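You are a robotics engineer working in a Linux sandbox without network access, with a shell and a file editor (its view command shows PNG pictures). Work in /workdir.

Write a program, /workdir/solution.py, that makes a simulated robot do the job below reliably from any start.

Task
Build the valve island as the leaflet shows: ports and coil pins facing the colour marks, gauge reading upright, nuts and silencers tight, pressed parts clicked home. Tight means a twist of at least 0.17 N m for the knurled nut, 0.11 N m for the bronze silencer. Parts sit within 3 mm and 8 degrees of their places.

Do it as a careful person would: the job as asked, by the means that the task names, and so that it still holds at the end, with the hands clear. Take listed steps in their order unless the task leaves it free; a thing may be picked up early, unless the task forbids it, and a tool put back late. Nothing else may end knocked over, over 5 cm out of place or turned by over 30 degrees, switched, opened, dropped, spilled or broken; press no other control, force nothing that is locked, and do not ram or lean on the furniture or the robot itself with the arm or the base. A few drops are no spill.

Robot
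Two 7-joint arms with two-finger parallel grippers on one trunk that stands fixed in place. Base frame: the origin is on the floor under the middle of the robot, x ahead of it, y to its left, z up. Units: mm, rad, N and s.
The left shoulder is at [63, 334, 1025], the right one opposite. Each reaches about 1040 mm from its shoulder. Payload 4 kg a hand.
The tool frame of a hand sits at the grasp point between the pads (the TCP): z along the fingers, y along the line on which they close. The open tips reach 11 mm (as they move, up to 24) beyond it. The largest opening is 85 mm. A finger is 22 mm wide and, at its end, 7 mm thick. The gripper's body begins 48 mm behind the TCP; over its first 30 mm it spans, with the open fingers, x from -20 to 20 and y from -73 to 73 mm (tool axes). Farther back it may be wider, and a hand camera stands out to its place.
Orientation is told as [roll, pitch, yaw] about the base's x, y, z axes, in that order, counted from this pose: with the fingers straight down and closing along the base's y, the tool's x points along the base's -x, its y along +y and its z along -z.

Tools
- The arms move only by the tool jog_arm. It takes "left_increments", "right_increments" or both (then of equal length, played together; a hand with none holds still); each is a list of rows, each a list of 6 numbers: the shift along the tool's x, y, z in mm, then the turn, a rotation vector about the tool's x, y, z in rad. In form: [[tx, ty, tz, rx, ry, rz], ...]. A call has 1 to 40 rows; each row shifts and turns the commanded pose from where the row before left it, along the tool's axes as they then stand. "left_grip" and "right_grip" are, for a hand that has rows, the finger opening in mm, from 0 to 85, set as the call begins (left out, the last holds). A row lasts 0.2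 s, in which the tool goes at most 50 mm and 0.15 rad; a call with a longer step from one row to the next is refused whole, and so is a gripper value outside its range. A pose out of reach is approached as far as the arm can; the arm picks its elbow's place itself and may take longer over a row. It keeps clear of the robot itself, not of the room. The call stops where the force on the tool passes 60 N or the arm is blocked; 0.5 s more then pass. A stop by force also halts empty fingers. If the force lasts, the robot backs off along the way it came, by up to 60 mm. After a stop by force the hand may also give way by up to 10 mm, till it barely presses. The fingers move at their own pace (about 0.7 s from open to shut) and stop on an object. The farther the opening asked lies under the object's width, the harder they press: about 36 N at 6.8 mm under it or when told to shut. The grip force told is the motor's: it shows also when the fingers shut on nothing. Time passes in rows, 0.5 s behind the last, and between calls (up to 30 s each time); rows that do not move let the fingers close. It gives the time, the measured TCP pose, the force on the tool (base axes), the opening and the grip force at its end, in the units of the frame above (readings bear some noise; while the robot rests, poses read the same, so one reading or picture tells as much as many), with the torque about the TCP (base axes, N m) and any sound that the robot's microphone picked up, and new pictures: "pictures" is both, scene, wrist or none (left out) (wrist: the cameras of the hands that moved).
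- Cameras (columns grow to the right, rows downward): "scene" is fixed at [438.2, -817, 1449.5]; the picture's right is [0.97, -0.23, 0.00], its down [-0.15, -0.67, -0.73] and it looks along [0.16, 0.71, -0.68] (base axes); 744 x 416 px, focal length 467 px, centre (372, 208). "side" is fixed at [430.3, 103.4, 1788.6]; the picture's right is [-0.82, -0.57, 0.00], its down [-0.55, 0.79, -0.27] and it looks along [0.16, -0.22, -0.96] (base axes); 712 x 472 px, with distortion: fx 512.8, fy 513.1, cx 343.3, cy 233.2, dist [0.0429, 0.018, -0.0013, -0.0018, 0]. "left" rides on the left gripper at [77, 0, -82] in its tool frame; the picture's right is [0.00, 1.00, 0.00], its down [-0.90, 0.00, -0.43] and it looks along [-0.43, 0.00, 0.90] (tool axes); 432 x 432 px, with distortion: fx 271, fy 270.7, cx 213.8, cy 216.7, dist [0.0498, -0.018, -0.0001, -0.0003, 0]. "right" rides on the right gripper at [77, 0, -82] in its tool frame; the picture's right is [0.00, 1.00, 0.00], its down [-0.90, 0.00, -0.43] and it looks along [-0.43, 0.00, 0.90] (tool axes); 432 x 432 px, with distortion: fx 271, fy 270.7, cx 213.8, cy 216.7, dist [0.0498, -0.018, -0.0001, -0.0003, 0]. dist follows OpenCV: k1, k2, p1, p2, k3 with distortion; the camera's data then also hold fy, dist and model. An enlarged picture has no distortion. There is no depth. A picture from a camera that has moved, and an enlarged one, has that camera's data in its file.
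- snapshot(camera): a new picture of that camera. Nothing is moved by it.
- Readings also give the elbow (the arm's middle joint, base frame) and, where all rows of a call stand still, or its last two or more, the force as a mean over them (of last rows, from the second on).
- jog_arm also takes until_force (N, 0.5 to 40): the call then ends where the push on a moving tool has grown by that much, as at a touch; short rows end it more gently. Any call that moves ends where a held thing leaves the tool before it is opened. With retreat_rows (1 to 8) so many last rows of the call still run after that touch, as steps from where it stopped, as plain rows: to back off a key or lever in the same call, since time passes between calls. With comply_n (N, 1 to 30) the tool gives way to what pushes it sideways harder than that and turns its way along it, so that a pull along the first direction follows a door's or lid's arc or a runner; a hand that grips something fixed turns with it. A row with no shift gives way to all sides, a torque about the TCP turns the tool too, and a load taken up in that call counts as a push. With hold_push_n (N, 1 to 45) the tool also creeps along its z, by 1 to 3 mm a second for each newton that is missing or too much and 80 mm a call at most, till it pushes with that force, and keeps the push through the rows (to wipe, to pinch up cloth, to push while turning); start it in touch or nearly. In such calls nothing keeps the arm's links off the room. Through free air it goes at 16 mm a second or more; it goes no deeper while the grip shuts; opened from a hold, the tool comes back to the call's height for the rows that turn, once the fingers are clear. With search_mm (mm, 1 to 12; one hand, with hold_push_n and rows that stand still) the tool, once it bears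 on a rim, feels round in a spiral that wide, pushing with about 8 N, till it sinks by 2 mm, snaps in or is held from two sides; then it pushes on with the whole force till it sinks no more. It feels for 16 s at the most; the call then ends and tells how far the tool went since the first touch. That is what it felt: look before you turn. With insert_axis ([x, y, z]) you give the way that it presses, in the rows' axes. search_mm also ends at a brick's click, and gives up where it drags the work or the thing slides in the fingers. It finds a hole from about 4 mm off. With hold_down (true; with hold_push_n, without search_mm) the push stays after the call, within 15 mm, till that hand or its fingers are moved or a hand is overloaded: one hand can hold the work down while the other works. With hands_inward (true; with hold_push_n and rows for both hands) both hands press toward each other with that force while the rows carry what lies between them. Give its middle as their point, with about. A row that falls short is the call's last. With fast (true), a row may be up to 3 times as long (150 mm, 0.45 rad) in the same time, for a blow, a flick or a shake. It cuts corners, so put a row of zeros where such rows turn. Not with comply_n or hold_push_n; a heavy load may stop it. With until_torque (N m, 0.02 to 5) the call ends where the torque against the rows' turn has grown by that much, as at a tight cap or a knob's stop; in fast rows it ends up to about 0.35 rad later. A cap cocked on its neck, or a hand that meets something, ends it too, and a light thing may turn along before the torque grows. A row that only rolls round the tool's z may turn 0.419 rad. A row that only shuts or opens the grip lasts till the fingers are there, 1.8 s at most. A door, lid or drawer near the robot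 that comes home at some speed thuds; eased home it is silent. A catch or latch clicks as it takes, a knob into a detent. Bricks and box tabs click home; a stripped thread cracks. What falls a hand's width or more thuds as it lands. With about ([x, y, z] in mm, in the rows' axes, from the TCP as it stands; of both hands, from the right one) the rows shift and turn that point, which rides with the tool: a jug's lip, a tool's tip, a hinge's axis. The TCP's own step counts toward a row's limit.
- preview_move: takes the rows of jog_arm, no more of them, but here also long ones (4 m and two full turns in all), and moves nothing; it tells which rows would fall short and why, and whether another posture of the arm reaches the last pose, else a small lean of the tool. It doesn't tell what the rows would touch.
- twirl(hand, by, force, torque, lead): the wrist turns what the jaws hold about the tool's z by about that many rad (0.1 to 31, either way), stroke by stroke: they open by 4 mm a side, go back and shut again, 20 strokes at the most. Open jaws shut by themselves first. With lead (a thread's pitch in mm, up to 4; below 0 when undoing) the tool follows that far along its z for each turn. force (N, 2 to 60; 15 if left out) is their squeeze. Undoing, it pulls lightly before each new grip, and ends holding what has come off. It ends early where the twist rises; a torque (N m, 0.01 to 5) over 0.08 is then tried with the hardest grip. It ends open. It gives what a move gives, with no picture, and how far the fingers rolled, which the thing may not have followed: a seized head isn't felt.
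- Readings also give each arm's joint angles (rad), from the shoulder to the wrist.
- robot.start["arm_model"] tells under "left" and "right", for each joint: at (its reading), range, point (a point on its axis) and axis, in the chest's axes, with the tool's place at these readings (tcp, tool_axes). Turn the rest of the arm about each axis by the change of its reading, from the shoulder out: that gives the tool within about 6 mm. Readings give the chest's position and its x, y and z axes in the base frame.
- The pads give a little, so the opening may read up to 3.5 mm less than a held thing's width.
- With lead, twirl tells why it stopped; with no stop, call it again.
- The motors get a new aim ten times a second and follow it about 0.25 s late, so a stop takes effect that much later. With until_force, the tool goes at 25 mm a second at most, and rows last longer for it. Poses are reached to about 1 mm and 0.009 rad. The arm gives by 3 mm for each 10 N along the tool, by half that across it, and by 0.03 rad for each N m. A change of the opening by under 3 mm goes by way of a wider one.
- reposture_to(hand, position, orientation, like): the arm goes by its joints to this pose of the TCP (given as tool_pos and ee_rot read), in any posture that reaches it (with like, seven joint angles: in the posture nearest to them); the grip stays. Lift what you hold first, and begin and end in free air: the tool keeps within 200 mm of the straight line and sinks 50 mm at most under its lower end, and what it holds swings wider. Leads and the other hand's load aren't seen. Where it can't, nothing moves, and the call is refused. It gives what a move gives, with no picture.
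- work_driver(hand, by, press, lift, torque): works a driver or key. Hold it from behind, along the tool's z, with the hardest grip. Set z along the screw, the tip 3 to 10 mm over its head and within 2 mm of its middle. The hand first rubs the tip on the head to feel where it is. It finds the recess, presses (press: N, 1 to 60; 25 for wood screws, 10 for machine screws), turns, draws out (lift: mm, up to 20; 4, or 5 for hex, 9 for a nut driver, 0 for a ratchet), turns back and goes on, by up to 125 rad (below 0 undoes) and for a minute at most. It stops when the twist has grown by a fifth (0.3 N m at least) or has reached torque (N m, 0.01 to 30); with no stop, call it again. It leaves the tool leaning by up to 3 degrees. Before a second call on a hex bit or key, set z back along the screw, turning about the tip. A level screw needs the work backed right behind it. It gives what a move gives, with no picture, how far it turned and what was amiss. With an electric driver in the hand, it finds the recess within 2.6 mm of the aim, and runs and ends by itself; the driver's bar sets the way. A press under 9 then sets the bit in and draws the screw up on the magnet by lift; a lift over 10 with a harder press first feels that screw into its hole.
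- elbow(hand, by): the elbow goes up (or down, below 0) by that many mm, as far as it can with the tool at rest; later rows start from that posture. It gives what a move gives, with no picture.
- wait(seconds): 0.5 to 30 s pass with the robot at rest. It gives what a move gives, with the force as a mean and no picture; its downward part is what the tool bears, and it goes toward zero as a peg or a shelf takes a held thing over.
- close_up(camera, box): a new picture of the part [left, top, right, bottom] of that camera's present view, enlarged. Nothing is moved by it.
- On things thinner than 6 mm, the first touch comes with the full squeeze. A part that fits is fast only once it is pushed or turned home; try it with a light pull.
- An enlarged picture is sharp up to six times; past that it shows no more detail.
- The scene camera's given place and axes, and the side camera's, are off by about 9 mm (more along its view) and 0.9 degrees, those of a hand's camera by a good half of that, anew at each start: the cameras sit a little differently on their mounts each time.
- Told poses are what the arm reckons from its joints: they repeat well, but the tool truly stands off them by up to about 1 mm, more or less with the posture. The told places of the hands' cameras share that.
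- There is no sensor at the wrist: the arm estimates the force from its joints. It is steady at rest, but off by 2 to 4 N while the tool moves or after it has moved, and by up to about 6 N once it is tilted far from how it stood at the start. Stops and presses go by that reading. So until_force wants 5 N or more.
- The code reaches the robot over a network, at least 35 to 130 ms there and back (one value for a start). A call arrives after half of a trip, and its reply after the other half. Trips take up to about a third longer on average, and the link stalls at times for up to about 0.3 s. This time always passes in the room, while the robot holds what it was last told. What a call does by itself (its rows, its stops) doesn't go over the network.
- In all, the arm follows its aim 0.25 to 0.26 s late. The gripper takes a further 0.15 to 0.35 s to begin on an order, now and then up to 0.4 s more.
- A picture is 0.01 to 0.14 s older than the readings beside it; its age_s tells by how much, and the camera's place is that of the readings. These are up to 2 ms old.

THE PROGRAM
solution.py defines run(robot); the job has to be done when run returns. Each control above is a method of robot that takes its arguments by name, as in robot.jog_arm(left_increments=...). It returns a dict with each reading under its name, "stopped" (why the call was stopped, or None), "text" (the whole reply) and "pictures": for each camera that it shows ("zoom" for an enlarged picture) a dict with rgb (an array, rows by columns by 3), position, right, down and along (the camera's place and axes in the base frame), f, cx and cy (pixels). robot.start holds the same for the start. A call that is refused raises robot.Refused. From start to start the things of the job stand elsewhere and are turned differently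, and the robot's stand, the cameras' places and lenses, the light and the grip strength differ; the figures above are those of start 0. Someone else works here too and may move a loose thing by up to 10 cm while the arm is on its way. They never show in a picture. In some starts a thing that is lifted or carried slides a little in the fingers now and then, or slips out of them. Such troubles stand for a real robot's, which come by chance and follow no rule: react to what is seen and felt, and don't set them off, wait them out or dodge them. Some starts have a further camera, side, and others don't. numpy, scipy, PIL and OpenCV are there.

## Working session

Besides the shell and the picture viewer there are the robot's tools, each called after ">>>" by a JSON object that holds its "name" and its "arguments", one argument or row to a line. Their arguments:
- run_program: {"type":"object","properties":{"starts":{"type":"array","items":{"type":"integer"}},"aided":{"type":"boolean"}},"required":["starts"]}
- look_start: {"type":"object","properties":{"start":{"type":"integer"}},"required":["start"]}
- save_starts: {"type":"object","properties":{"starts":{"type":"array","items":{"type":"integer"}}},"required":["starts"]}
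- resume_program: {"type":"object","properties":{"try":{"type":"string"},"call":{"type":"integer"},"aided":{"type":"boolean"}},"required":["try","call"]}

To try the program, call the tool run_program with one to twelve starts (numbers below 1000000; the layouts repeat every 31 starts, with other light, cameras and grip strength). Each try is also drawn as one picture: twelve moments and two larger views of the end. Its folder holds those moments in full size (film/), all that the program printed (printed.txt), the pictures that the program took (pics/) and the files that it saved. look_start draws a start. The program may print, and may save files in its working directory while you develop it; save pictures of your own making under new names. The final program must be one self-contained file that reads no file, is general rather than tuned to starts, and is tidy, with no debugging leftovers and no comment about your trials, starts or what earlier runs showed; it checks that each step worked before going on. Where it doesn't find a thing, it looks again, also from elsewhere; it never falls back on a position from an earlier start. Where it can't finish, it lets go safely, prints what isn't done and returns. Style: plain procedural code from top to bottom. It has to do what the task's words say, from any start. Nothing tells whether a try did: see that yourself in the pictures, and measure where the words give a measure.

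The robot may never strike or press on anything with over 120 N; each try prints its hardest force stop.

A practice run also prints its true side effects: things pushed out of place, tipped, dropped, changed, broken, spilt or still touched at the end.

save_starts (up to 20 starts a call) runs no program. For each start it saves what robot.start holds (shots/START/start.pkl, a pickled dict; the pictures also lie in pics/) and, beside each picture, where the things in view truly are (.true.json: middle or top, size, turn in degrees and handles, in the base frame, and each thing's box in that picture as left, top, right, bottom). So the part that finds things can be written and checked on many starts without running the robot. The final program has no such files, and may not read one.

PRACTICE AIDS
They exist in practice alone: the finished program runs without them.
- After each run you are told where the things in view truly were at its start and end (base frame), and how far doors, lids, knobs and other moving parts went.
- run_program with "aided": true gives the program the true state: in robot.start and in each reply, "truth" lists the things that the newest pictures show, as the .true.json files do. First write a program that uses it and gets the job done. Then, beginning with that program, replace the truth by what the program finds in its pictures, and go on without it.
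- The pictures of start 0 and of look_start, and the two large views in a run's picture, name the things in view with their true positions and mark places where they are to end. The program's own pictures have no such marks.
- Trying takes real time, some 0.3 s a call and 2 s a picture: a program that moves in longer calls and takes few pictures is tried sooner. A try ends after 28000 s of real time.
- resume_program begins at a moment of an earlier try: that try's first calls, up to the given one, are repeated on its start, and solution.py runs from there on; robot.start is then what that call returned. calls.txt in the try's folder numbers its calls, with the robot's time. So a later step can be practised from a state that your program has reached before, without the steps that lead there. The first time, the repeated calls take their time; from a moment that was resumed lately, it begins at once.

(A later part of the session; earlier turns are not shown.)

```bash
cd /workdir && cat src/60_planning.py src/70_looking.py
```

```text
# ---------------------------------------------------------------- room to move

MAP_CORNER = np.array([250.0, -800.0])
MAP_SIZE = (850, 1500)                      # cells of 1 mm
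MARGINS = (1, 2, 4, 7, 11, 16)


def draw_heights(heights, solids):
    """Raises a map of heights to the tops of the solids."""
    for body in solids:
        low = np.clip(np.floor(body["corners"][:, :2].min(0) - MAP_CORNER), 0, MAP_SIZE).astype(int)
        high = np.clip(np.ceil(body["corners"][:, :2].max(0) - MAP_CORNER) + 1, 0, MAP_SIZE).astype(int)
        cells = np.dstack(np.mgrid[low[0]:high[0], low[1]:high[1]]) + MAP_CORNER
        upward = body["normals"][:, 2] + 1e-6
        levels = (body["offsets"] - cells @ body["normals"][:, :2].T) / upward
        top, bottom = levels[..., upward > 0].min(2), levels[..., upward < 0].max(2)
        patch = heights[low[0]:high[0], low[1]:high[1]]
        patch[:] = np.maximum(patch, np.where(top > bottom, top, 0))
    return heights


def map_terrain(without=None, parts=None):
    """Maps how high things stand on the bench, once for each margin round them."""
    if "fixed heights" not in world:
        fixed = fixtures() + placed(SCREW_TABS + [WALL], world["bench"]) + placed([LEAFLET_FOOT], world["leaflet"])
        world["fixed heights"] = draw_heights(np.full(MAP_SIZE, BENCH_HEIGHT, np.float32), fixed)
    parts = [part for part in world["parts"] if part is not without] if parts is None else parts
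    heights = draw_heights(world["fixed heights"].copy(), [body for part in parts for body in solids_of(part)])
    layers = []
    for before, margin in zip((0,) + MARGINS, MARGINS):
        heights = cv2.dilate(heights, disc(margin - before))
        layers.append(heights + 1 + 0.4 * margin)
    world["terrain"] = np.array(layers)


def skin(solids, spacing):
    """Points all over bodies that have four corners below and four above."""
    points = []
    for body in solids:
        cube = body["corners"][[0, 1, 3, 2, 4, 5, 7, 6]].reshape(2, 2, 2, 3)
        for axis in range(3):
            first, last = np.moveaxis(cube, axis, 0)
            count = int(np.ceil(norm(last - first, axis=-1).max() / spacing)) + 1
            cube = np.linspace(first, last, count, axis=axis)
        outer = np.pad(np.zeros(np.subtract(cube.shape[:3], 2), bool), 1, constant_values=True)
        points.append(cube[outer])
    return np.vstack(points)


@lru_cache(maxsize=None)
def hand_cloud(opening):
    """Points on the hand in the tool's frame, each with the least margin that it has to keep."""
    fingers = finger_solids(opening)
    half = len(fingers) // 2
    groups = [skin(fingers[:2] + fingers[half:half + 2], 6), skin(fingers[2:half] + fingers[half + 2:], 10),
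              np.vstack([skin(HAND_BOXES, 18), HAND_RINGS])]
    return np.vstack(groups), np.repeat([0, 1, 3], [len(group) for group in groups])


def depth_in_terrain(poses, points, layers):
    """How deep the deepest of the points lies in the terrain, for each pose."""
    spots = points @ poses[:, :3, :3].transpose(0, 2, 1) + poses[:, None, :3, 3]
    cells = np.clip(spots[..., :2] - MAP_CORNER + 0.5, 0, np.subtract(MAP_SIZE, 1)).astype(int)
    return (world["terrain"][layers, cells[..., 0], cells[..., 1]] - spots[..., 2]).max(1)


def crowding(poses, opening):
    """A cost for how little room the hand has at each pose; infinite where it has none."""
    points, layers = hand_cloud(opening)
    costs = np.full(len(poses), np.inf)
    left = np.flatnonzero(depth_in_terrain(poses, points[::9], layers[::9]) < 0)
    for extra, cost in enumerate((5.0, 1.5, 0.0)):
        left = left[depth_in_terrain(poses[left], points, layers + extra) < 0]
        costs[left] = cost
    return costs


def has_room(pose, opening):
    """Whether the hand would keep clear at a pose, but for what the margins can make up for."""
    return depth_in_terrain(pose[None], *hand_cloud(round(opening)))[0] < 4


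def strain(hand, poses, rise=70.0):
    """A cost for how awkward each pose is to reach and to rise from; infinite where out of reach."""
    stretch = np.maximum(*(norm(wrist(poses) + [0, 0, z] - shoulder(hand), axis=-1) for z in (0, rise)))
    turned = abs(wrist_turn(hand, poses))
    crossed = np.maximum(-SIDE[hand] * wrist(poses)[..., 1], 0)
    costs = (np.maximum(stretch - 620, 0) / 60) ** 2 + (turned / 110) ** 4 + (crossed / 120) ** 2
    return np.where((stretch > 300) & (stretch < 712) & (turned < 160) & (crossed < 200), costs, np.inf)


def route(hand, start, end, opening, load=None):
    """Poses that lead the hand, and the points of its load, from start to end over all that is between."""
    points = hand_cloud(round(opening))[0]
    points = points if load is None else np.vstack([points, load])
    front = world["bench"][0, 3] - 40
    options = []
    for stops in ([start, end], [start, *(shift(min(front - pose[0, 3], 0)) @ pose for pose in (start, end)), end]):
        path = np.array(path_through(hand, stops, 10.0, 0.08))
        ends = np.minimum(*(norm(path[:, :2, 3] - pose[:2, 3], axis=1) + 60 * norm(path[:, :3, :3] - pose[:3, :3], axis=(1, 2))
                            for pose in (start, end)))
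        layers = np.clip(ends // 8, 0, 4).astype(int)[:, None]
        height = np.max(path[:, 2, 3] + depth_in_terrain(path, points, layers)) + 15
        raised = [shift(z=max(height - pose[2, 3], 0)) @ pose for pose in stops]
        options.append((max(height, min(start[2, 3], end[2, 3])) + 40 * len(stops), raised + [end]))
    return min(options, key=lambda option: option[0])[1]


def in_reach(hand, poses):
    """Asks the robot whether the tool can go through the poses."""
    for mm in (60.0, 120.0, 250.0, 500.0):
        rows = rows_through(hand, poses, mm, mm / 300)
        if len(rows) <= 40:
            break
    try:
        return "every row is in reach" in command("preview_move", **{hand + "_increments": rows})["text"]
    except world["robot"].Refused:
        return False


# ---------------------------------------------------------------- grasps

def grasps_at(floor, tip_z, headings, width, cost, leans=range(-50, 61, 10)):
    """Ways to hold a part over a spot of the floor that it rests on, each with a cost.

    'floor' and the tool's poses are in the part's frame; 'tip_z' is the fingertips' height over that floor.
    """
    grasps = []
    for heading in headings:
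        axes = floor @ turn("z", heading)
        for lean in leans:
            best = float(np.clip(lean / 5, -5, 5))
            z = max(tip_z, 2.8 + 11 * abs(np.sin(np.radians(lean))))
            for ahead in sorted({best, -1.5 * np.sign(lean), 8.0 * np.sign(lean + 1)}):
                grasps.append({"tool": axes @ aimed([ahead, 0, z], 0, lean) @ shift(z=-fingertip(width)),
                               "axes": axes, "width": width, "firm": cost < 4,
                               "cost": cost + ((lean - 15) / 28) ** 2 + abs(ahead - best) / 4})
    return grasps


def beside(z, radius, side=180):
    """The floor under a part that lies on its side, with the heading 'side' of its own frame pointing up."""
    return turn("z", side) @ shift(z=z) @ turn("y", 90) @ shift(z=-radius)


def overhead(z):
    """The floor under a part that stands on its head."""
    return shift(z=z) @ turn("x", 180)


def symmetries(kind, pose):
    """The turns that leave a part looking as it did."""
    step = 10 if kind in ROUND and not shows_dial(kind, pose) else 180 if kind == "plate" else 360
    return np.array([turn("z", angle) for angle in range(0, 360, step)])


def stances(kind, pose, wanted=True, wider=0.0, sweep=0):
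    """For each hand and wanted grasp of a part at a pose: the least cost, the tool's pose and the opening.

    The fingers open by 'wider' more than usual, and the hand keeps room to turn by 'sweep' degrees.
    """
    grasps = GRASPS[kind]
    tools = pose @ symmetries(kind, pose)[None] @ np.array([grasp["tool"] for grasp in grasps])[:, None]
    widths = np.array([grasp["width"] for grasp in grasps])
    strains = np.array([strain(hand, tools) for hand in HANDS])
    usable = np.isfinite(strains).any(0) & (tools[..., 2, 2] < -0.45) & (abs(tools[..., 2, 1]) < 0.6)
    usable &= np.reshape(wanted, (-1, 1))
    room, openings = np.full(usable.shape, np.inf), np.zeros(usable.shape)
    for width in np.unique(widths):
        chosen = usable & (widths == width)[:, None]
        if chosen.any():
            chosen[chosen] = np.isfinite(crowding(tools[chosen], width + 2))
            choices = np.minimum(width + wider + np.array(list(GAPS)), 85)
            costs = np.full((len(choices), chosen.sum()), np.inf)
            for row, opening, cost in zip(costs, choices, GAPS.values()):
                tight = costs.min(0) > cost
                row[tight] = cost + crowding(tools[chosen][tight] @ shift(z=fingertip(width) - fingertip(opening)), opening)
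            room[chosen], openings[chosen] = costs.min(0), choices[costs.argmin(0)]
    costs = np.max([np.roll(strains + room, step, 2) for step in range(sweep // 10 + 1)], 0)
    rows, best = np.arange(len(grasps)), costs.argmin(2)
    return {"pose": pose, "cost": costs.min(2), "tool": tools[rows, best], "opening": openings[rows, best]}


def leg_costs(kind, first, second):
    return first["cost"] + second["cost"] + second["beyond"] + [grasp["cost"] for grasp in GRASPS[kind]]


def free_spots():
    """The roomiest places in front of the manifold: to the left, in the middle and to the right."""
    taken = world["terrain"][0] > BENCH_HEIGHT + 3
    x, y = np.mgrid[:MAP_SIZE[0], :MAP_SIZE[1]] + MAP_CORNER[:, None, None]
    taken |= x < world["bench"][0, 3] - 240
    room = np.minimum(cv2.distanceTransform(np.uint8(~taken), cv2.DIST_L2, 3), 75)
    spots = []
    for middle in (220, 0, -220):
        cell = np.argmax(room - 0.12 * np.hypot(x - 520, 0.7 * (y - middle)) - 1000 * (room < 48))
        spots.append((x.flat[cell], y.flat[cell]))
    return spots


def possible(stops):
    """Which grasps either hand can take at one of the stops."""
    return np.isfinite([stop["cost"] for stop in stops]).any((0, 1))


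def add_stopovers(kind, upright, sources, targets):
    """Adds places on the bench from where a part can be taken anew, each with the cost of what follows."""
    rests = [rest for rest in attitudes(kind, upright, 30 if upright else 60) if upright or abs(rest[2, 2]) < 0.1]
    if kind == "gauge" and upright:
        rests = [turn("z", heading) for heading in range(0, 360, 60)]
    wanted = possible(sources + targets)
    for spot in free_spots():
        for rest in rests:
            pose = settled(kind, shift(*spot) @ rest @ shift(*-middle_of(kind)), BENCH_HEIGHT)
            stop = stances(kind, pose, wanted)
            stop["beyond"] = REGRASP_COST + min(leg_costs(kind, stop, target).min() for target in targets)
            targets.append(stop)


def best_legs(kind, sources, targets, direct):
    costs = np.array([[leg_costs(kind, source, target) for target in targets] for source in sources])
    costs[int(direct):, 0] = np.inf
    order = np.argsort(costs, axis=None)[:60]
    return [{"cost": costs[s, t, h, g], "hand": HANDS[h], "grasp": GRASPS[kind][g], "last": t == 0,
             "from": sources[s]["tool"][h, g], "opening": sources[s]["opening"][h, g],
             "to": targets[t]["tool"][h, g], "release": targets[t]["opening"][h, g], "end": targets[t]["pose"]}
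            for s, t, h, g in zip(*np.unravel_index(order, costs.shape)) if np.isfinite(costs[s, t, h, g])]


def plan_legs(part, goal, thorough=True, direct=True):
    """Ways to carry a part to its goal, or else to where it can be taken anew; the best first."""
    kind = part["kind"]
    direct = direct and (kind != "gauge" or shows_dial(kind, part["pose"]))
    map_terrain(part)
    sources = [stances(kind, part["pose"])]
    firm = [grasp["firm"] for grasp in GRASPS[kind]]
    targets = [{**stances(kind, goal, firm, sweep=FIRST_TURN * (kind in THREADS)), "beyond": 0.0}]
    legs = best_legs(kind, sources, targets, direct)
    if not thorough or (legs and legs[0]["cost"] < REGRASP_COST + 2):
        return legs
    if sources[0]["cost"].min() > 5:
        # Fingers that close on a part somewhat askew square it up.
        middle = centre_of(part)
        for skew in (-30, -15, 15, 30):
            askew = shift(*middle) @ turn("z", skew) @ shift(*-middle) @ part["pose"]
            source = stances(kind, askew, wider=0.55 * abs(skew))
            sources.append({**source, "cost": source["cost"] + abs(skew) / 4})
    for upright in (True, False):
        if possible(sources).any() and (upright or not legs):
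            add_stopovers(kind, upright, sources, targets)
            legs = best_legs(kind, sources, targets, direct)
    return legs


def plan_nudges(part):
    """Ways to push a part that can't be gripped to where it can, with shut fingers; the best first."""
    corners, middle = corners_of(solids_of(part)), centre_of(part)
    choices = [(turn("z", toward) @ turn("y", lean) @ turn("z", square - toward), lean, aside)
               for lean in (0, 10, 20, 30, 45) for toward in range(0, 360 if lean else 1, 30)
               for square in (0, 90, 180, 270) for aside in (0, -6, 6, -11, 11)]
    nudges = []
    for heading in range(0, 360, 15):
        frame = shift(*middle[:2], part["level"]) @ turn("z", heading + heading_of(world["bench"] @ FINGERS_DOWN))
        behind = apply(inv(frame), corners)[:, 0].min() - 14
        nudges.append({"way": frame[:3, 0], "tools": np.array([
            frame @ shift(behind, aside, 4 + lean / 5) @ attitude @ FINGERS_DOWN @ shift(z=-fingertip(0))
            for attitude, lean, aside in choices])})
    map_terrain()
    for nudge in nudges:
        nudge["costs"] = crowding(nudge["tools"], 0) + [lean / 20 + abs(aside) / 3 for _, lean, aside in choices]
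    map_terrain(part)
    plans = []
    for nudge in nudges:
        fits = np.isfinite(nudge["costs"])
        tools, costs = nudge["tools"][fits], nudge["costs"][fits]
        costs = np.array([costs + strain(hand, tools) for hand in HANDS])
        for length in range(20, 301, 20):
            push = shift(*length * nudge["way"])
            if not np.isfinite(costs).any() or depth_in_terrain((shift(z=7) @ push)[None], 0.7 * corners + 0.3 * middle, 0) > 0:
                break
            room = crowding(push @ tools, 0)
            costs = np.maximum(costs, [room + strain(hand, push @ tools) for hand in HANDS])
            after = stances(part["kind"], push @ part["pose"])["cost"].min()
            h, index = np.unravel_index(costs.argmin(), costs.shape)
            plans.append({"cost": costs.min() + after + length / 30, "hand": HANDS[h], "from": tools[index],
                          "to": shift(*5 * nudge["way"]) @ push @ tools[index], "push": push})
            if after < 3:
                break
    return sorted((plan for plan in plans if np.isfinite(plan["cost"])), key=lambda plan: plan["cost"])


GAPS = {14.0: 0.0, 9.0: 0.7, 5.0: 2.5}        # how much wider than the part the fingers open, and the cost
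REGRASP_COST = 6.0
EITHER_WAY = (0, 180)
CROSSWISE = (90, 270)
ALL_ROUND = range(0, 360, 15)
FEW_LEANS = (-20, 0, 20, 40)
VALVE_GRASPS = (grasps_at(shift(-3), 8, EITHER_WAY, 30, 0)
                + grasps_at(shift(8), 40, ALL_ROUND, 9, 3)
                + grasps_at(shift(-4.6), 10, CROSSWISE, 69, 5)
                + grasps_at(shift(-17) @ beside(14, 15, 90), 8, CROSSWISE, 29, 5, FEW_LEANS)
                + grasps_at(shift(-17) @ beside(14, 15, 270), 8, CROSSWISE, 29, 5, FEW_LEANS)
                + grasps_at(beside(14, 30), 35, EITHER_WAY, 30, 5, FEW_LEANS))
GRASPS = {
    **{colour + " valve": VALVE_GRASPS for colour in VALVE_COLOURS},
    "plate": (grasps_at(shift(), 3, [0], 30, 0)
              + grasps_at(shift(), 3, [90], 60, 3.5)
              + grasps_at(shift(y=4), 13, [90], 60, 4, (20, 24, 30))
              + grasps_at(beside(8, 15, 90), 12, CROSSWISE, 16, 4, FEW_LEANS)
              + grasps_at(overhead(16), 3, [90], 60, 4)),
    "coil": (grasps_at(shift(-1), 10, EITHER_WAY, 22, 0)
             + grasps_at(shift(-1), 21, EITHER_WAY, 22, 3)
             + grasps_at(shift(-7), 6, CROSSWISE, 38, 6)
             + grasps_at(shift(-2) @ beside(15, 11, 90), 6, CROSSWISE, 30, 4)
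             + grasps_at(shift(-2) @ beside(15, 11, 270), 6, CROSSWISE, 30, 4)
             + grasps_at(beside(15, 12), 10, EITHER_WAY, 22, 4, FEW_LEANS)
             + grasps_at(overhead(30), 10, EITHER_WAY, 22, 4)),
    "nut": (grasps_at(shift(), 3, [0], 24, 0)
            + grasps_at(shift(), 8.5, [0], 24, 2.5, range(-25, 31, 5))
            + grasps_at(shift(2), 14, [0], 24, 4, (20, 22, 24, 27, 30))
            + grasps_at(beside(9, 12), 6, EITHER_WAY, 24, 4, FEW_LEANS)
            + grasps_at(overhead(15), 3, [0], 24, 4)),
    "silencer": (grasps_at(shift(), 21, [0], 20, 0)
                 + grasps_at(shift(), 35, [0], 19, 4)
                 + grasps_at(beside(29, 10), 6, EITHER_WAY, 20, 3, FEW_LEANS)
                 + grasps_at(beside(21.6, 10), 4, CROSSWISE, 43, 4, [0])),
    "coupling": (grasps_at(shift(), 27, [0], 23, 0)
                 + grasps_at(shift(), 37, [0], 23, 3)
                 + grasps_at(beside(35, 11.5), 7, EITHER_WAY, 23, 3, FEW_LEANS)
                 + grasps_at(beside(26, 11.5), 5, CROSSWISE, 52, 4, [0])),
    "gauge": (grasps_at(shift(), 24, ALL_ROUND, 39.4, 0)
              + grasps_at(beside(31, 19.7), 12, EITHER_WAY, 39.4, 4)
              + grasps_at(overhead(40), 3, [0], 39.4, 4)),
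}
# ---------------------------------------------------------------- looking round

def travel(hand, pose, opening=None, load=None):
    """Takes the hand over everything on the bench to a pose, where it is to have an opening."""
    width = min(float(reading(hand, "width")), 85)
    narrow, wide = sorted((width, width if opening is None else opening))
    if wide - narrow < 5 or np.isfinite(crowding(np.array([tool_pose(hand), pose]), round(wide))).all():
        return move(hand, *route(hand, tool_pose(hand), pose, wide, load), grip=opening)
    set_fingers(hand, narrow)
    there = move(hand, *route(hand, tool_pose(hand), pose, narrow))
    if there and opening > narrow:
        set_fingers(hand, opening)
    return there


def park(hand):
    """Takes a hand to its rest and unwinds its arm there. Tells whether anything had to move."""
    rest = rest_pose(hand)
    away = error_to(hand, rest)[0] > 20
    if away:
        (travel if "terrain" in world else move)(hand, rest)
    wound = abs(reading(hand, "joint angles") - REST_JOINTS).max() > 0.25
    if wound:
        command("reposture_to", hand=hand, position=rest[:3, 3].tolist(), like=REST_JOINTS,
                orientation=Rotation.from_matrix((rest @ turn("y", 180))[:3, :3]).as_euler("xyz").tolist())
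    return away or wound


def make_room_for(hand):
    """Parks the other hand, and this one too if its arm has drifted into a cramped posture."""
    park(HANDS[hand == HANDS[0]])
    joints = reading(hand, "joint angles")
    if joints[1] < 0.2 or joints[5] < 0 or abs(joints[2] - REST_JOINTS[2]) > 0.9:
        park(hand)


def can_reach(hand, poses):
    """Whether the empty hand can go through the poses, if need be from its rest."""
    return in_reach(hand, poses) or (park(hand) and in_reach(hand, poses))


def find_manifold():
    """The manifold's rough pose, looked for from one place after another."""
    for hand, x, y in (("left", 660, -40), ("right", 660, -40), ("left", 560, 100), ("right", 560, -150)):
        make_room_for(hand)
        move(hand, viewpoint([x, y, BENCH_HEIGHT + MANIFOLD_HEIGHT], 330, -20 * SIDE[hand]), grip=85)
        score, pose = spot_manifold(photograph(hand))
        if score > 0.4:
            return pose
    raise RuntimeError("the manifold was not found")


def calibrate(hand, manifold):
    """Finds how the hand's camera sits on its mount. Gives the manifold's pose as this arm reckons it."""
    make_room_for(hand)
    side, pictures = SIDE[hand], []
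    for farther in (0, 30):
        for y, distance, heading, lean in ((-50, 200, -20, 27), (40, 180, -65, 30), (0, 270, -35, 35),
                                           (30, 220, -20, 50), (50, 190, 25, 40), (110, 200, -5, 27)):
            move(hand, viewpoint(apply(manifold, [0, y * side, 0]), distance + farther, heading * side, lean), grip=85)
            pictures.append(photograph(hand))
        error, pose, misfit = solve_mount(pictures, manifold)
        if misfit < 0.7:
            world["mount error"][hand] = error
            return pose
    raise RuntimeError(f"the {hand} hand's camera could not make out the manifold")


def survey_views(hand, variant=0):
    """Pictures of the hand's half of the bench. Each variant looks from other places."""
    make_room_for(hand)
    dx, dy, heading = ((0, 0, 0), (45, -75, 0), (-10, 60, -30))[variant % 3]
    pictures = []
    for x, y in ((30, 120), (-210, 120), (-210, 390), (30, 390)):
        point = apply(world["manifold"][hand], [x + dx, (y + dy) * SIDE[hand] - 40, -MANIFOLD_HEIGHT])
        views = [viewpoint(point, 310, heading * SIDE[hand], lean) for lean in (CAMERA_LEAN, 33, 40)]
        view = next((view for view in views if np.isfinite(strain(hand, view, 0))), views[0])
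        if "terrain" in world:
            travel(hand, view, 85)
        else:
            move(hand, view, grip=85)
        pictures.append(photograph(hand))
    return pictures


def read_survey(pictures):
    """Takes stock of the standing parts first, and looks for lying ones while any are lacking."""
    for picture in pictures:
        take_stock(picture, thorough=False)
    for picture in pictures:
        if any(len(parts_of(kind)) < COUNT[kind] for kind in SOLIDS):
            take_stock(picture)
    map_terrain()


def get_bearings():
    """Finds the manifold, the leaflet and the loose parts."""
    for hand in HANDS:
        park(hand)
    manifold, pictures = find_manifold(), []
    for hand in HANDS:
        manifold = world["manifold"][hand] = calibrate(hand, manifold)
        pictures += survey_views(hand)
    world["bench"] = twist(np.mean([untwist(pose) for pose in world["manifold"].values()], 0))
    world["leaflet"] = find_leaflet(pictures)
    read_survey(pictures)
    for kind in SOLIDS:
        if world["searches"] < 2 and len(parts_of(kind)) < COUNT[kind]:
            search_bench(kind)


def search_bench(kind):
    """Looks the bench over anew, from other places than before, till all parts of a kind are known."""
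    world["searches"] += 1
    map_terrain()
    for hand in sorted(HANDS, key=lambda hand: -error_to(hand, rest_pose(hand))[0]):
        if len(parts_of(kind)) < COUNT[kind]:
            read_survey(survey_views(hand, world["searches"]))


def look_at(hand, point, heading, distance=200.0, radius=None, own=None):
    """Brings the camera to where it has a clear view of a point, and takes a picture."""
    make_room_for(hand)
    map_terrain()
    choices = [(turned, lean, farther) for turned in range(-180, 180, 15) for lean in (10, 20, 30, 40, 50)
               for farther in (0, 50, 100)]
    views = np.array([viewpoint(point, distance + farther, heading + turned, lean) for turned, lean, farther in choices])
    costs = np.array([abs(turned) / 25 + abs(lean - 27) / 12 + farther / 40 for turned, lean, farther in choices])
    costs += 0.5 * strain(hand, views, 0) + 3 * crowding(shift(z=-15) @ views, 85)
    screens = screens_near(point, own)
    targets = point + np.array([[9, 9, 3], [9, -9, 3], [-9, 9, 3], [-9, -9, 3]])
    for index in np.flatnonzero(np.isfinite(costs)):
        costs[index] += 2 * hidden(targets, (views[index] @ CAMERA_MOUNT)[:3, 3], screens).sum()
    for index in np.argsort(costs)[:8]:
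        if np.isfinite(costs[index]) and can_reach(hand, [views[index]]):
            travel(hand, views[index], 85)
            break
    return photograph(hand) if radius is None else photograph(hand, point, radius)
```

```bash
cd /workdir && cat src/80_handling.py
```

```text
# ---------------------------------------------------------------- taking and carrying

def feel_way(hand, poses, force, mm=3.0):
    """Moves slowly through the poses, till the push on the tool grows by a force."""
    return jog(hand, rows_through(hand, poses, mm) + still(1), until_force=force)


def raised(hand, mm):
    return shift(z=mm) @ tool_pose(hand)


def holds(hand, grasp):
    return abs(reading(hand, "width") - grasp["width"]) < 3.5


def let_go(hand, opening, rise):
    set_fingers(hand, opening)
    world["load"] = None
    move(hand, raised(hand, rise), within=25)


def pick_up(part, leg):
    """Takes a loose part, after a last look from just above it. Tells whether it is in the hand."""
    hand, kind = leg["hand"], part["kind"]
    above = corners_of(solids_of(part))[:, 2].max() - apply(leg["from"], [0, 0, 24])[2] + 18
    map_terrain()
    if not travel(hand, shift(z=above) @ leg["from"], leg["opening"]):
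        return False
    middle = centre_of(part)
    picture = photograph(hand, middle, 55)
    spin = 0 if kind in ROUND and abs(part["pose"][2, 2]) > 0.99 else 8
    screens = picture["fingers"] + screens_near(middle, part)
    pose, edges, share = fit_edges(picture, SOLIDS[kind], part["pose"], screens, shift(*middle),
                                   [5, 5, 3 * may_stand_in_hole(kind, part["pose"]), 0, 0, spin])
    correction = pose @ inv(part["pose"]) if share > 0.3 else np.eye(4)
    note("confirm", kind, edges, share, apply(correction, middle) - middle)
    if share > 0.3 and (edges < 0.36 or norm(apply(correction, middle) - middle) > 5):
        return False
    part["pose"], tool = correction @ part["pose"], correction @ leg["from"]
    for _ in range(2):
        feel_way(hand, [shift(z=max(tool_pose(hand)[2, 3] - tool[2, 3] - 3, 0)) @ tool, tool], 10, 5.0)
        if error_to(hand, tool)[0] < 2.5:
            set_fingers(hand, 0)
            if holds(hand, leg["grasp"]):
                forget(part)
                held = inv(leg["end"]) @ leg["to"] @ twist(untwist(inv(tool) @ tool_pose(hand)) * [1, 0, 1, 0, 1, 0])
                world["load"] = {"hand": hand, "kind": kind, "grasp": leg["grasp"], "held": held}
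                return True
            break
    let_go(hand, leg["opening"], above)
    return False


def nudge(part):
    """Pushes a part that no grasp can reach toward more room."""
    for plan in plan_nudges(part)[:8]:
        hand, above = plan["hand"], shift(z=50) @ plan["from"]
        make_room_for(hand)
        if can_reach(hand, [above, plan["from"], plan["to"]]):
            note("nudge", plan["cost"], plan["push"][:2, 3], plan["from"][:3, 2])
            map_terrain()
            if travel(hand, above, 0):
                feel_way(hand, [plan["from"], plan["to"]], 10, 5.0)
                if error_to(hand, plan["to"])[0] < 10:
                    part["pose"] = plan["push"] @ part["pose"]
                back = shift(*-4 * unit(plan["push"][:3, 3])) @ tool_pose(hand)
                move(hand, back, shift(z=50) @ back, mm=15, within=25)
            return


def load_pose():
    return tool_pose(world["load"]["hand"]) @ inv(world["load"]["held"])


def load_cloud():
    """Points on the held part, in the tool's frame."""
    load = world["load"]
    return apply(inv(load["held"]), np.vstack([body["edges"][::4, :3] for body in SOLIDS[load["kind"]]]))


def carry(pose):
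    """Carries the held part to a pose. Tells whether it is there, and still in the hand."""
    load = world["load"]
    map_terrain()
    return travel(load["hand"], pose @ load["held"], load=load_cloud()) and holds(load["hand"], load["grasp"])


def sight_load(picture):
    """Finds how the part now sits between the fingers. Tells whether it was made out."""
    load = world["load"]
    kind, pose = load["kind"], load_pose()
    frame = picture["tool"] @ inv(load["grasp"]["tool"]) @ load["grasp"]["axes"]
    frame[:3, 3] = apply(picture["tool"], [0, 0, 12])
    spin = 4 if load["grasp"]["width"] < 10 else 0.5

    def fitted(solids, slide, reaches=(3.0, 1.5, 0.8)):
        slid = slide is not None
        guess = frame @ slide @ inv(frame) @ pose if slid else pose
        play = [3, 0.6, 1.2, 0.5, 4, spin] if slid else [3, 0.6, 0.7, 0.4, 0.6, spin]
        seen, edges, _ = fit_edges(picture, solids, guess, picture["fingers"], frame, play, reaches, FAINT_EDGE / 3)
        doubt = 0.05 * slid + norm(untwist(inv(frame) @ seen @ inv(pose) @ frame) * [0.016, 0, 0.006, 0, 0.25, 0])
        return {"pose": seen, "edges": edges, "doubt": doubt, "merit": edges - doubt}

    shapes = CLOSE_SHAPES.get(kind, [SOLIDS[kind]])
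    fits = [fitted(solids, None, reaches) for solids in shapes for reaches in ((3.0, 1.5, 0.8), (1.0, 0.8))]
    best = max(fits, key=lambda fit: fit["merit"])
    if best["edges"] < 0.7 or best["doubt"] > 0.02:
        slides = [(solids, shift(x, 0, z) @ turn("y", angle)) for solids in shapes
                  for x in (-6, 0, 6) for z in (5, 0, -5, -10) for angle in (-24, -12, 0, 12, 24)]
        slides.sort(key=lambda slide: -fitted(*slide, (3.0,))["merit"])
        best = max([best] + [fitted(*slide) for slide in slides[:10]], key=lambda fit: fit["merit"])
    note("in hand", kind, best["edges"], *np.split(untwist(inv(frame) @ best["pose"] @ inv(pose) @ frame) * [1, 1, 1, 57, 57, 57], 2))
    if best["edges"] < 0.33:
        return False
    load["held"] = inv(best["pose"]) @ picture["tool"]
    return True


def ease_off(hand, free_force):
    """Backs up till the tool no longer presses down."""
    for _ in range(4):
        push = reading(hand, "contact_force")[2] - free_force
        if push < 5:
            break
        jog(hand, rows_through(hand, [raised(hand, 0.35 * push)], 3.0) + still(1))


def put_down(pose, opening):
    """Stands the held part on the bench."""
    load = world["load"]
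    hand, kind = load["hand"], load["kind"]
    if not carry(shift(z=25) @ pose):
        return
    sight_load(photograph(hand, apply(tool_pose(hand), [0, 0, 15]), 55))
    move(hand, shift(z=12) @ pose @ load["held"])
    free_force = reading(hand, "contact_force")[2]
    feel_way(hand, [shift(z=-2) @ pose @ load["held"]], 6, 2.0)
    ease_off(hand, free_force)
    add_part(kind, pose, False)
    let_go(hand, opening, 70)


def add_part(kind, pose, fitted):
    part = {"kind": kind, "pose": pose, "level": apply(pose, corners_of(SOLIDS[kind]))[:, 2].min(),
            "score": 1.0 if fitted else SURE_SCORE, "share": 0.7, "range": 400.0, "fitted": fitted}
    world["parts"].append(part)
    return part


# ---------------------------------------------------------------- fitting

def sight_manifold(picture, hand, place):
    """The manifold's pose as the arm reckons it in its present posture, from what shows round a place."""
    manifold = world["manifold"][hand]
    fitted = [part for part in world["parts"] if part["fitted"]]
    solids = [body for body in LANDMARKS if norm(body["corners"][0, :2] - place[:2]) < 85]
    for part in fitted:
        if norm(np.subtract(part["place"], place)[:2]) < 85:
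            solids += [moved(body, part["place"]) for body in SOLIDS[part["kind"]]]
    screens = picture["fingers"] + placed(SOLIDS[world["load"]["kind"]], load_pose())
    pose, edges, share = fit_edges(picture, solids, manifold, screens, manifold @ shift(*place),
                                   [1.5, 1.5, 0.4, 0, 0, 0.2], (2.5, 1.5, 0.8))
    note("manifold", edges, share, apply(pose, place) - apply(manifold, place))
    return pose if edges > 0.35 else manifold


def is_caught(hand):
    """Whether the held part stays where it is under a light pull."""
    ease_off(hand, world["load"]["free force"])
    before = tool_pose(hand)[2, 3]
    jog(hand, rows_through(hand, [raised(hand, 9)], 3.0) + still(1))
    risen = tool_pose(hand)[2, 3] - before
    note("pull", risen, reading(hand, "contact_force")[2] - world["load"]["free force"])
    if risen < 2:
        jog(hand, rows_through(hand, [raised(hand, -7)], 3.0) + still(1))
    return risen < 2


def lead_in(place):
    """Sets the held part on its pins, stem or port. Gives its goal as the arm reckons it, or None."""
    load = world["load"]
    hand, kind = load["hand"], load["kind"]
    rim, entered = ENTRY[kind.split()[-1]]
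    goal = world["manifold"][hand] @ shift(*place)

    def height():
        return load_pose()[2, 3] - goal[2, 3]

    for _ in range(3):
        aside = apply(turn("z", heading_of(goal @ load["held"])), [-20, 0, 0])
        hover = shift(*aside[:2], rim + 18) @ goal
        map_terrain()
        points = np.vstack([hand_cloud(round(load["grasp"]["width"]))[0], load_cloud()])
        hover = shift(z=max(depth_in_terrain((hover @ load["held"])[None], points, 2)[0] + 5, 0)) @ hover
        if not carry(hover):
            return None
        picture = photograph(hand, apply(tool_pose(hand), [0, 0, 25]), 68)
        if not sight_load(picture):
            return None
        if kind == "gauge":
            load["held"] = inv(read_needle(picture, load_pose())) @ picture["tool"]
        goal = sight_manifold(picture, hand, place) @ shift(*place)
        if not has_room(goal @ load["held"], load["grasp"]["width"]):
            return None
        if not move(hand, *(shift(z=z) @ goal @ load["held"] for z in (height(), rim + 5)), mm=20, within=0.7):
            return None
        load["free force"], world["clicked"] = reading(hand, "contact_force")[2], False
        note("above", untwist(inv(goal) @ load_pose()))
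        feel_way(hand, [raised(hand, -rim - 8)], 6)
        note("touch", untwist(inv(goal) @ load_pose()))
        if height() > entered and holds(hand, load["grasp"]) and not world["clicked"]:
            jog(hand, still(3), hold_push_n=8, search_mm=3, insert_axis=(-tool_pose(hand)[2, :3]).tolist())
            note("search", untwist(inv(goal) @ load_pose()))
        if not holds(hand, load["grasp"]):
            return None
        if height() < entered or world["clicked"] or is_caught(hand):
            return goal
    return None


def bear_down(hand, lowest, free_force):
    """Presses down step by step till a click is heard, the push is hard or the tool is down at a height."""
    for _ in range(8):
        if world["clicked"] or tool_pose(hand)[2, 3] < lowest or reading(hand, "contact_force")[2] > free_force + 32:
            break
        jog(hand, rows_through(hand, [raised(hand, -5)], 2.5) + still(1))
    note("bear", world["clicked"], tool_pose(hand)[2, 3] - lowest, reading(hand, "contact_force")[2] - free_force)
    ease_off(hand, free_force)


def best_way(tools, costs, present, rise):
    """The hand that best reaches one of several ways through poses, and the index of that way."""
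    costs = np.array([costs + strain(hand, tools, rise).sum(0) + 3 * (hand != present) for hand in HANDS])
    hand, index = np.unravel_index(costs.argmin(), costs.shape)
    return HANDS[hand], index


def press_from_above(hand, stack):
    """Presses with shut fingers on the top of a stack of parts, till the lowest clicks home."""
    corners = corners_of([body for part in stack for body in solids_of(part)])
    top = corners[corners[:, 2] > corners[:, 2].max() - 0.5].mean(0)
    choices = [(heading, lean) for heading in range(-90, 91, 15) for lean in (8, 16, 24)]
    tools = np.array([aimed(top, heading, lean) @ shift(9, 0, -fingertip(0)) for heading, lean in choices])
    map_terrain(parts=[part for part in world["parts"] if not any(part is other for other in stack)])
    hand, index = best_way(tools[None], np.minimum(crowding(tools, 0), 20) + np.array(choices)[:, 1] / 10, hand, 30)
    map_terrain(parts=world["parts"] + [{**part, "pose": shift(z=12) @ part["pose"]} for part in stack])
    make_room_for(hand)
    set_fingers(hand, 0)
    world["clicked"] = False
    if travel(hand, shift(z=25) @ tools[index]):
        free_force = reading(hand, "contact_force")[2]
        feel_way(hand, [shift(z=-2) @ tools[index]], 6)
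        bear_down(hand, tools[index][2, 3] - 5, free_force)
        move(hand, raised(hand, 40), mm=15, within=25)


def press_home(goal, opening):
    """Presses the held part till it clicks: in the grip, or else from above with shut fingers."""
    load = world["load"]
    hand = load["hand"]
    bear_down(hand, (goal @ load["held"])[2, 3] - 2, load["free force"])
    let_go(hand, opening, 80)
    if not world["clicked"]:
        press_from_above(hand, [{"kind": load["kind"], "pose": goal}])


def press_back():
    """Presses home anew what was heard to spring from its seat near the hand."""
    hand, spot = world.pop("sprung")
    fitted = [part for part in world["parts"] if part["fitted"]]
    pressed = [part for part in fitted if part["kind"] not in (*THREADS, "coil")]
    for part in sorted(pressed, key=lambda part: norm(part["pose"][:2, 3] - spot[:2]))[:3]:
        press_from_above(hand, [other for other in fitted if norm(np.subtract(other["place"], part["place"])[:2]) < 12])
        if world["clicked"]:
            return
    world["faults"].append("a part sprang from its seat and did not click home again")


def wrench_pose(seat, thread, heading, height, x=0.0, y=0.0):
    """The tool round a screwed part, with its fingertips at one of the thread's heights."""
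    tips = aimed([3 + x, y, thread[height]], 0, thread["lean"])
    return seat @ turn("z", heading) @ tips @ shift(z=-fingertip(24))


def roll_down(hand, seat, thread, heading, rounds):
    """Spins a part down its thread: each pad in turn strokes past it, as a thumb and a finger would."""
    middle = wrench_pose(seat, thread, heading, "rolling")
    move(hand, middle, mm=10, within=1.0)
    lap = [wrench_pose(seat, thread, heading, "rolling", side * x, -4 * side) for side in (1, -1) for x in (-12, 12)]
    for done in range(0, rounds, 8):
        rows = rows_of([middle, *lap * min(rounds - done, 8), middle])
        jog(hand, still(2) + rows + still(1), thread["opening"])
    set_fingers(hand, 33)


def tighten_once(hand, seat, thread, heading):
    """One stroke with the hardest grip. Gives the twists that the part stood fast against.

    Once it no longer turns along, its corners force the pads apart. The twist is then at its
    height, and is read as what the arm is relieved of on letting go.
    """
    poses = [wrench_pose(seat, thread, heading - angle, "tightening", 1) for angle in range(-STROKE, STROKE + 1, 6)]
    move(hand, poses[0], within=1.0)
    set_fingers(hand, 0)
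    least, twists = reading(hand, "width"), []
    for row in rows_of(poses):
        least = min(least, reading(hand, "width"))
        if least < 15 or jog(hand, [row] + still(1))["stopped"]:
            break
        if reading(hand, "width") > least + 0.55:
            loaded = moment_about(hand, seat)
            note("climb", float(least), float(reading(hand, "width")))
            set_fingers(hand, 33)
            twists.append(loaded - moment_about(hand, seat))
            note("twist", twists[-1])
            if twists[-1] > 1.2 * thread["twist"]:
                return twists
            set_fingers(hand, 0)
            least = reading(hand, "width")
    set_fingers(hand, 33)
    return twists


def moment_about(hand, seat):
    arm = tool_pose(hand)[:3, 3] - seat[:3, 3]
    return reading(hand, "moment")[2] + np.cross(arm / 1000, reading(hand, "contact_force"))[2]


def screw_home(hand, thread, seat):
    """Spins a started part down its thread and tightens it. Gives the twist that it stood."""
    headings = np.arange(-90, 91, 10)
    sweeps = np.array([[wrench_pose(seat, thread, heading + angle, "tightening") for heading in headings]
                       for angle in (-STROKE, 0, STROKE)])
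    costs = sum(np.minimum(crowding(poses, 33), 20) for poses in sweeps) + (headings / thread["heading"]) ** 4
    worker, index = best_way(sweeps, costs, hand, 0)
    hand, heading, seat = worker, headings[index], world["manifold"][worker] @ inv(world["manifold"][hand]) @ seat
    ready = wrench_pose(seat, thread, heading, "rolling")
    make_room_for(hand)
    if not (can_reach(hand, [shift(z=35) @ ready, ready]) and travel(hand, shift(z=35) @ ready, 33)
            and move(hand, ready, mm=20)):
        raise RuntimeError("the fingers could not get round a part to screw it down")
    twists, latest = [], []
    for rounds in (thread["rounds"], 3, 3, 3, 0, 6, 0, 12, 0):
        if rounds and not latest:
            roll_down(hand, seat, thread, heading, rounds)
        latest = tighten_once(hand, seat, thread, heading)
        twists += latest
        if max(twists, default=0) > 1.2 * thread["twist"] or len(twists) > 5:
            break
    move(hand, raised(hand, 50))
    return max(twists, default=0)


def start_thread(hand, seat):
    """Turns the held part into its thread and lets go of it."""
    start = tool_pose(hand)
    jog(hand, rows_of([seat @ turn("z", -angle) @ inv(seat) @ start for angle in np.linspace(0, FIRST_TURN, 7)]))
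    ease_off(hand, world["load"]["free force"])
    let_go(hand, 33, 30)


def sits_right(picture, kind, goal, own=None):
    """A part's pose near its goal, or None if it isn't there; and whether that is close enough."""
    middle = apply(goal, middle_of(kind))
    spin = 0 if kind in ROUND else 5
    pose, edges, _ = fit_edges(picture, SOLIDS[kind], goal, picture["fingers"] + screens_near(middle, own),
                               shift(*middle), [2, 2, 1, 1, 1, spin], (3.0, 2.0, 1.0))
    pose = read_needle(picture, pose) if kind == "gauge" else pose
    error = untwist(inv(goal) @ pose)
    note("sits", kind, edges, error[:3], np.degrees(error[3:]))
    return (pose, norm(error[:3]) < 3 and np.degrees(norm(error[3:])) < 6) if edges > 0.35 else (None, False)


def fit_load(place, opening):
    """Fits the held part at its place, lets go and looks at it. Tells whether it is on the island."""
    hand, kind = world["load"]["hand"], world["load"]["kind"]
    goal = lead_in(place)
    if goal is None:
        return False
    if kind in THREADS:
        start_thread(hand, goal)
        fast = screw_home(hand, THREADS[kind], goal) >= THREADS[kind]["twist"]
    elif kind == "coil":
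        fast = False
        ease_off(hand, world["load"]["free force"])
        let_go(hand, opening, 50)
    else:
        press_home(goal, opening)
        fast = world["clicked"]
    hand = working_hand()
    picture = look_at(hand, apply(goal, middle_of(kind)), heading_of(tool_pose(hand)), 180, 55)
    pose, right = sits_right(picture, kind, goal)
    if pose is None and not fast:
        return False
    if kind in THREADS and not fast:
        world["faults"].append(f"a {kind} did not stand the twist asked for")
    elif not (right if kind == "coil" else fast):
        add_part(kind, pose, False)
        return False
    add_part(kind, world["bench"] @ shift(*place), True)["place"] = place
    return True
```

```bash
cd /workdir && cat src/90_job.py; cat mk.sh; cat dev/hooks.py; cat dev/lg.sh dev/s2.sh dev/drops.py
```

```text
# ---------------------------------------------------------------- the job

def loose(kind):
    return [part for part in parts_of(kind) if not part["fitted"]]


def loose_near(kind, spot):
    near = [part for part in loose(kind) if norm(centre_of(part) - spot) < 40]
    return min(near, key=lambda part: norm(centre_of(part) - spot), default=None)


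def choose_part(kind, goal):
    """The loose part of a kind that is easiest to bring to the goal."""
    def effort(part):
        legs = plan_legs(part, goal, thorough=False)
        return (legs[0]["cost"] if legs else 20) + 8 * part.get("misses", 0) + 10 * (part["score"] < SURE_SCORE)

    return loose(kind)[0] if len(loose(kind)) == 1 else min(loose(kind), key=effort)


def fetch(part, goal, direct=True):
    """Looks closely at a loose part and picks it up. Gives the plan that it followed, or None."""
    kind, spot, misses = part["kind"], centre_of(part), part.get("misses", 0)
    legs = plan_legs(part, goal, thorough=False)
    hand = legs[0]["hand"] if legs else HANDS[int(spot[1] < 0)]
    heading = heading_of(legs[0]["from"]) if legs else bearing(hand, spot)
    take_stock(look_at(hand, spot, heading + (0, 40, -40)[misses % 3], own=part))
    spot = centre_of(loose_near(kind, spot) or part)
    take_stock(photograph(hand, spot, 70), anew=spot)
    part = loose_near(kind, spot)
    if part is None:
        return None
    part["misses"] = misses + 1
    legs = plan_legs(part, goal, direct=direct)
    skipped = 2 * max(misses - 1, 0)
    for leg in (legs[skipped:] + legs[:skipped])[:15]:
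        hand = leg["hand"]
        make_room_for(hand)
        if can_reach(hand, [shift(z=70) @ leg["from"], leg["from"], shift(z=70) @ leg["from"],
                            shift(z=60) @ leg["to"], leg["to"]]):
            note("leg", kind, leg, part)
            return leg if pick_up(part, leg) else None
    nudge(part)
    return None


def clear_hand():
    """Stands a part that is still held on the bench; looks for one that has slipped out."""
    load = world["load"]
    hand, kind = load["hand"], load["kind"]
    if reading(hand, "width") > 4:
        map_terrain()
        spot = min(free_spots(), key=lambda spot: norm(spot - tool_pose(hand)[:2, 3]))
        load["grasp"] = {**load["grasp"], "width": float(reading(hand, "width"))}
        rests = attitudes(kind, True) + [rest for rest in attitudes(kind, False) if tilt_of(rest) > 80]
        rest = max((rest @ spin for rest in rests for spin in symmetries(kind, FINGERS_DOWN)),
                   key=lambda rest: np.sum(rest[:3, :3] * load_pose()[:3, :3]))
        put_down(settled(kind, shift(*spot) @ rest, BENCH_HEIGHT), load["grasp"]["width"] + 14)
    if world["load"] and reading(hand, "width") > 4:
        raise RuntimeError(f"the {kind} could not be carried on")
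    if world["load"]:
        world["load"] = None
        below = np.r_[apply(tool_pose(hand), [0, 0, 15])[:2], BENCH_HEIGHT + 15]
        move(hand, raised(hand, max(900 - tool_pose(hand)[2, 3], 0)), within=25)
        take_stock(look_at(hand, below, bearing(hand, below), 280))


def gets_hemmed_in(part):
    """Whether the parts that are fitted before it would leave the hand much less room to take it."""
    if abs(apply(inv(world["bench"]), centre_of(part))[0]) > 130:
        return False
    last = max(index for index, (kind, _) in enumerate(STEPS) if kind == part["kind"])
    costs = []
    for steps in (STEPS[:last], []):
        map_terrain(parts=[{"kind": kind, "pose": world["bench"] @ shift(*place)} for kind, place in steps])
        costs.append(stances(part["kind"], part["pose"])["cost"].min())
        if costs[0] < 7:
            return False
    return costs[0] > costs[1] + 3


def bring_forward():
    """Stands such parts in the open as the growing island would put out of reach."""
    for _ in range(6):
        part = next(filter(gets_hemmed_in, world["parts"]), None)
        if part is None:
            break
        leg = fetch(part, world["bench"] @ shift(*dict(STEPS)[part["kind"]]), direct=False)
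        if leg:
            put_down(leg["end"], leg["release"])
        if world["load"]:
            clear_hand()
    map_terrain()


def do_step(kind, place):
    """Brings one part to its place and fits it, trying anew after any mishap."""
    goal, searches = world["bench"] @ shift(*place), 0
    for _ in range(12):
        while not loose(kind):
            if searches == 3:
                raise RuntimeError(f"no loose {kind} was found")
            searches += 1
            search_bench(kind)
        leg = fetch(choose_part(kind, goal), goal)
        if leg is None:
            continue
        if not leg["last"]:
            put_down(leg["end"], leg["release"])
        elif fit_load(place, leg["release"]):
            return
        if world["load"]:
            clear_hand()
    raise RuntimeError(f"the {kind} could not be fitted")


def inspect():
    """Looks the finished island over once more, and notes the parts that are not at their places."""
    for hand, y in (("left", 81), ("left", -27), ("right", -170)):
        manifold = world["manifold"][hand]
        picture = look_at(hand, apply(manifold, [0, y, 30]), 0, 200, 100)
        for part in world["parts"]:
            if part["fitted"] and abs(part["place"][1] - y) < 65:
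                if not sits_right(picture, part["kind"], manifold @ shift(*part["place"]), part)[1]:
                    world["faults"].append(f"a {part['kind']} was not seen to sit right")


def withdraw():
    """Stands on the bench whatever is still held, and takes both hands clear."""
    for action in [clear_hand] * bool(world["load"]) + [lambda: park("left"), lambda: park("right")]:
        try:
            action()
        except (RuntimeError, world["robot"].Refused) as trouble:
            print(f"While withdrawing: {trouble}.")


def run(robot):
    world.clear()
    world.update({"robot": robot, "reading": robot.start, "lens": robot.start["pictures"], "manifold": {},
                  "mount error": {hand: np.eye(4) for hand in HANDS}, "parts": [], "load": None, "searches": 0,
                  "clicked": False, "faults": []})
    steps = list(STEPS)
    try:
        get_bearings()
        bring_forward()
        while steps:
            do_step(*steps[0])
            steps.pop(0)
            if "sprung" in world:
                press_back()
        inspect()
    except (RuntimeError, robot.Refused) as trouble:
        world["faults"] += [str(trouble)] + [f"a {kind} is not fitted" for kind, _ in steps]
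    withdraw()
    print("Not done: " + "; ".join(world["faults"]) + "." if world["faults"] else "The valve island is built.")
#!/bin/bash
cd /workdir
python3 - "$@" <<'PY'
import sys,glob
fs=sorted(glob.glob('src/*.py'))
if len(sys.argv)>1: fs+=['dev/hooks.py']+sys.argv[1:]
open('solution.py','w').write('\n\n\n'.join(open(f).read().strip('\n') for f in fs)+'\n')
open('dev/lib.py','w').write('\n\n\n'.join(open(f).read().strip('\n') for f in sorted(glob.glob('src/*.py')))+'\n')
PY
python3 -m py_compile solution.py
import pickle, time, sys, traceback, os
LOG=[];_f=open('log.txt','w');SNAP={}
def log(*a):
    print(*a,file=_f);_f.flush()
np.set_printoptions(suppress=True,precision=2,linewidth=200)
_command=command;_N=[0];TRUTH=[None];_T0=time.time();EV=[]
def command(name,**k):
    t=time.time();_N[0]+=1;r=_command(name,**k)
    if r.get('truth'): TRUTH[0]=r['truth']
    h=k.get('hand') or ('left' if 'left_increments' in k else 'right')
    ex=[l[:160] for l in r['text'].split('\n') if not l.startswith(('left_','right_','chest','clock')) and 'joints allow' not in l]
    op={a.replace('_increments',''):(len(b) if 'incr' in a else np.round(b,1).tolist()) for a,b in k.items() if a not in('camera','box','hand')}
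    fr=[f.name for f in traceback.extract_stack()[-7:-1] if f.name not in ('jog','run','<module>','do_step','main','photograph')][-3:]
    if 'left_tool_pos' in r:
        log(f'  #{_N[0]}','/'.join(fr),op,'t',r['clock'],r[h+'_tool_pos'],hl(tool_pose(h)),'F',r[h+'_contact_force'],'M',r[h+'_moment'][2],'w',r[h+'_width'],r[h+'_finger_force'],'q',np.round(r[h+'_joint angles'],1),'el',round(r[h+'_elbow'][2]),'STOP' if r['stopped'] else '',ex or '')
        if r['stopped'] and 'until_force' not in k and 'search_mm' not in k: EV.append(f"#{_N[0]} {r['stopped'][:50]}")
    else: log(f'  #{_N[0]}','/'.join(fr),name,f'pic{len(LOG)}' if name=='close_up' else ex[:2])
    return r
def hl(T): h=heading_of(T);return f"{h:.0f}/{np.degrees(np.arcsin((turn('z',-h)@T)[0,2])):.0f}"
def note(*a):
    if a[0]=='leg':
        l,p=a[2:];a=('LEG',a[1],l['hand'],f"c{l['cost']:.1f} w{l['grasp']['width']:.0f} o{l['opening']:.0f}/{l['release']:.0f} {hl(l['from'])}>{hl(l['to'])}",'' if l['last'] else 'STAGE',p['pose'][:3,3],f"tilt{tilt_of(p['pose']):.0f} score{p['score']:.2f}")
        NL[0]+=1
    log('>>',*[round(float(x),2) if isinstance(x,float) else x for x in a])
NL=[0]
_photo=photograph
def state(): return pickle.dumps({k:v for k,v in world.items() if k not in('robot','lens','reading','terrain','fixed heights')})
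def photograph(hand,point=None,radius=0.0):
    p=_photo(hand,point,radius)
    q=dict(p,hand=hand,call=_N[0],tag=traceback.extract_stack()[-2].name,truth=TRUTH[0],opening=float(reading(hand,'width')),state=state());q.pop('tones');q.pop('fingers');q['rgb']=cv2.imencode('.png',q['rgb'])[1]
    LOG.append(q);return p
def dump():
    pickle.dump(LOG,open('log.pkl','wb'));pickle.dump(SNAP,open('snap.pkl','wb'))
    open('world.pkl','wb').write(state())
_do_step=do_step
def do_step(kind,place):
    i=STEPS.index((kind,place));SNAP[i]=(_N[0],state(),{h:{k:(np.zeros((432,1)) if k=='rgb' else world['lens'][h][k]) for k in('rgb','f','cx','cy')} for h in HANDS})
    log(f'== STEP {i} {kind} call {_N[0]} t {world["reading"]["clock"]} real {time.time()-_T0:.0f} parts {len(world["parts"])}')
    if i==STOP_AT[0]: raise RuntimeError('dev stop')
    n=NL[0];_do_step(kind,place)
    if NL[0]-n>1: EV.append(f'{i}{kind}x{NL[0]-n}')
STOP_AT=[99]
_run=run
def run(robot):
    try: _run(robot)
    finally: dump();print(f't {world["reading"]["clock"]:.0f} real {time.time()-_T0:.0f} cpu {time.process_time():.0f}',EV)
#!/bin/bash
# lg.sh run from to
awk -v a=$2 -v b=$3 '/^  #/{n=substr($1,2)+0} n>=a&&n<=b' runs/$1/log.txt | sed -E 's/ q \[[^]]*\]//; s/[{}]//g; s/'"'"'//g; s/, /,/g' | tr -s ' ' | cut -c1-${4:-230}
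#!/bin/bash
r=$1; shift
for s in "$@"; do dev/st.sh $r $s 150 | grep -vE "^ ?#[0-9]+ [a-z]"| sed -E 's/#[0-9]+:pic/p/g; s/>> //'; done
import re,sys,glob,numpy as np
for f in sorted(sum([glob.glob(f'/workdir/runs/{p}*/log.txt') for p in sys.argv[1:]],[])):
    T=open(f).read().split('\n')
    for i,l in enumerate(T):
        if 'left the tool' in l:
            xyz=lambda l:np.array(eval(re.search(r' t \S+ (\[.*?\])',l).group(1)))
            before=[x for x in T[:i] if x.startswith('>> LEG')][-1]; kind=re.search(r'LEG (.*?) (left|right)',before).group(1)
            after=[x for x in T[i:] if x.startswith('>> LEG '+kind)][:1]
            print(f.split('/')[3][2:],kind,'w'+re.search(r' w(\d+)',before).group(1),'from',xyz(T[i-1]).round().astype(int),'at',xyz(l).round().astype(int),re.search(r"': (\d+)",l).group(1),re.search(r'row \d+',l).group(0),'thud'*l.count('thud'),'->',[re.sub(r'\.\d*','',re.search(r'\[.*tilt\d+',x).group(0)) for x in after])
```

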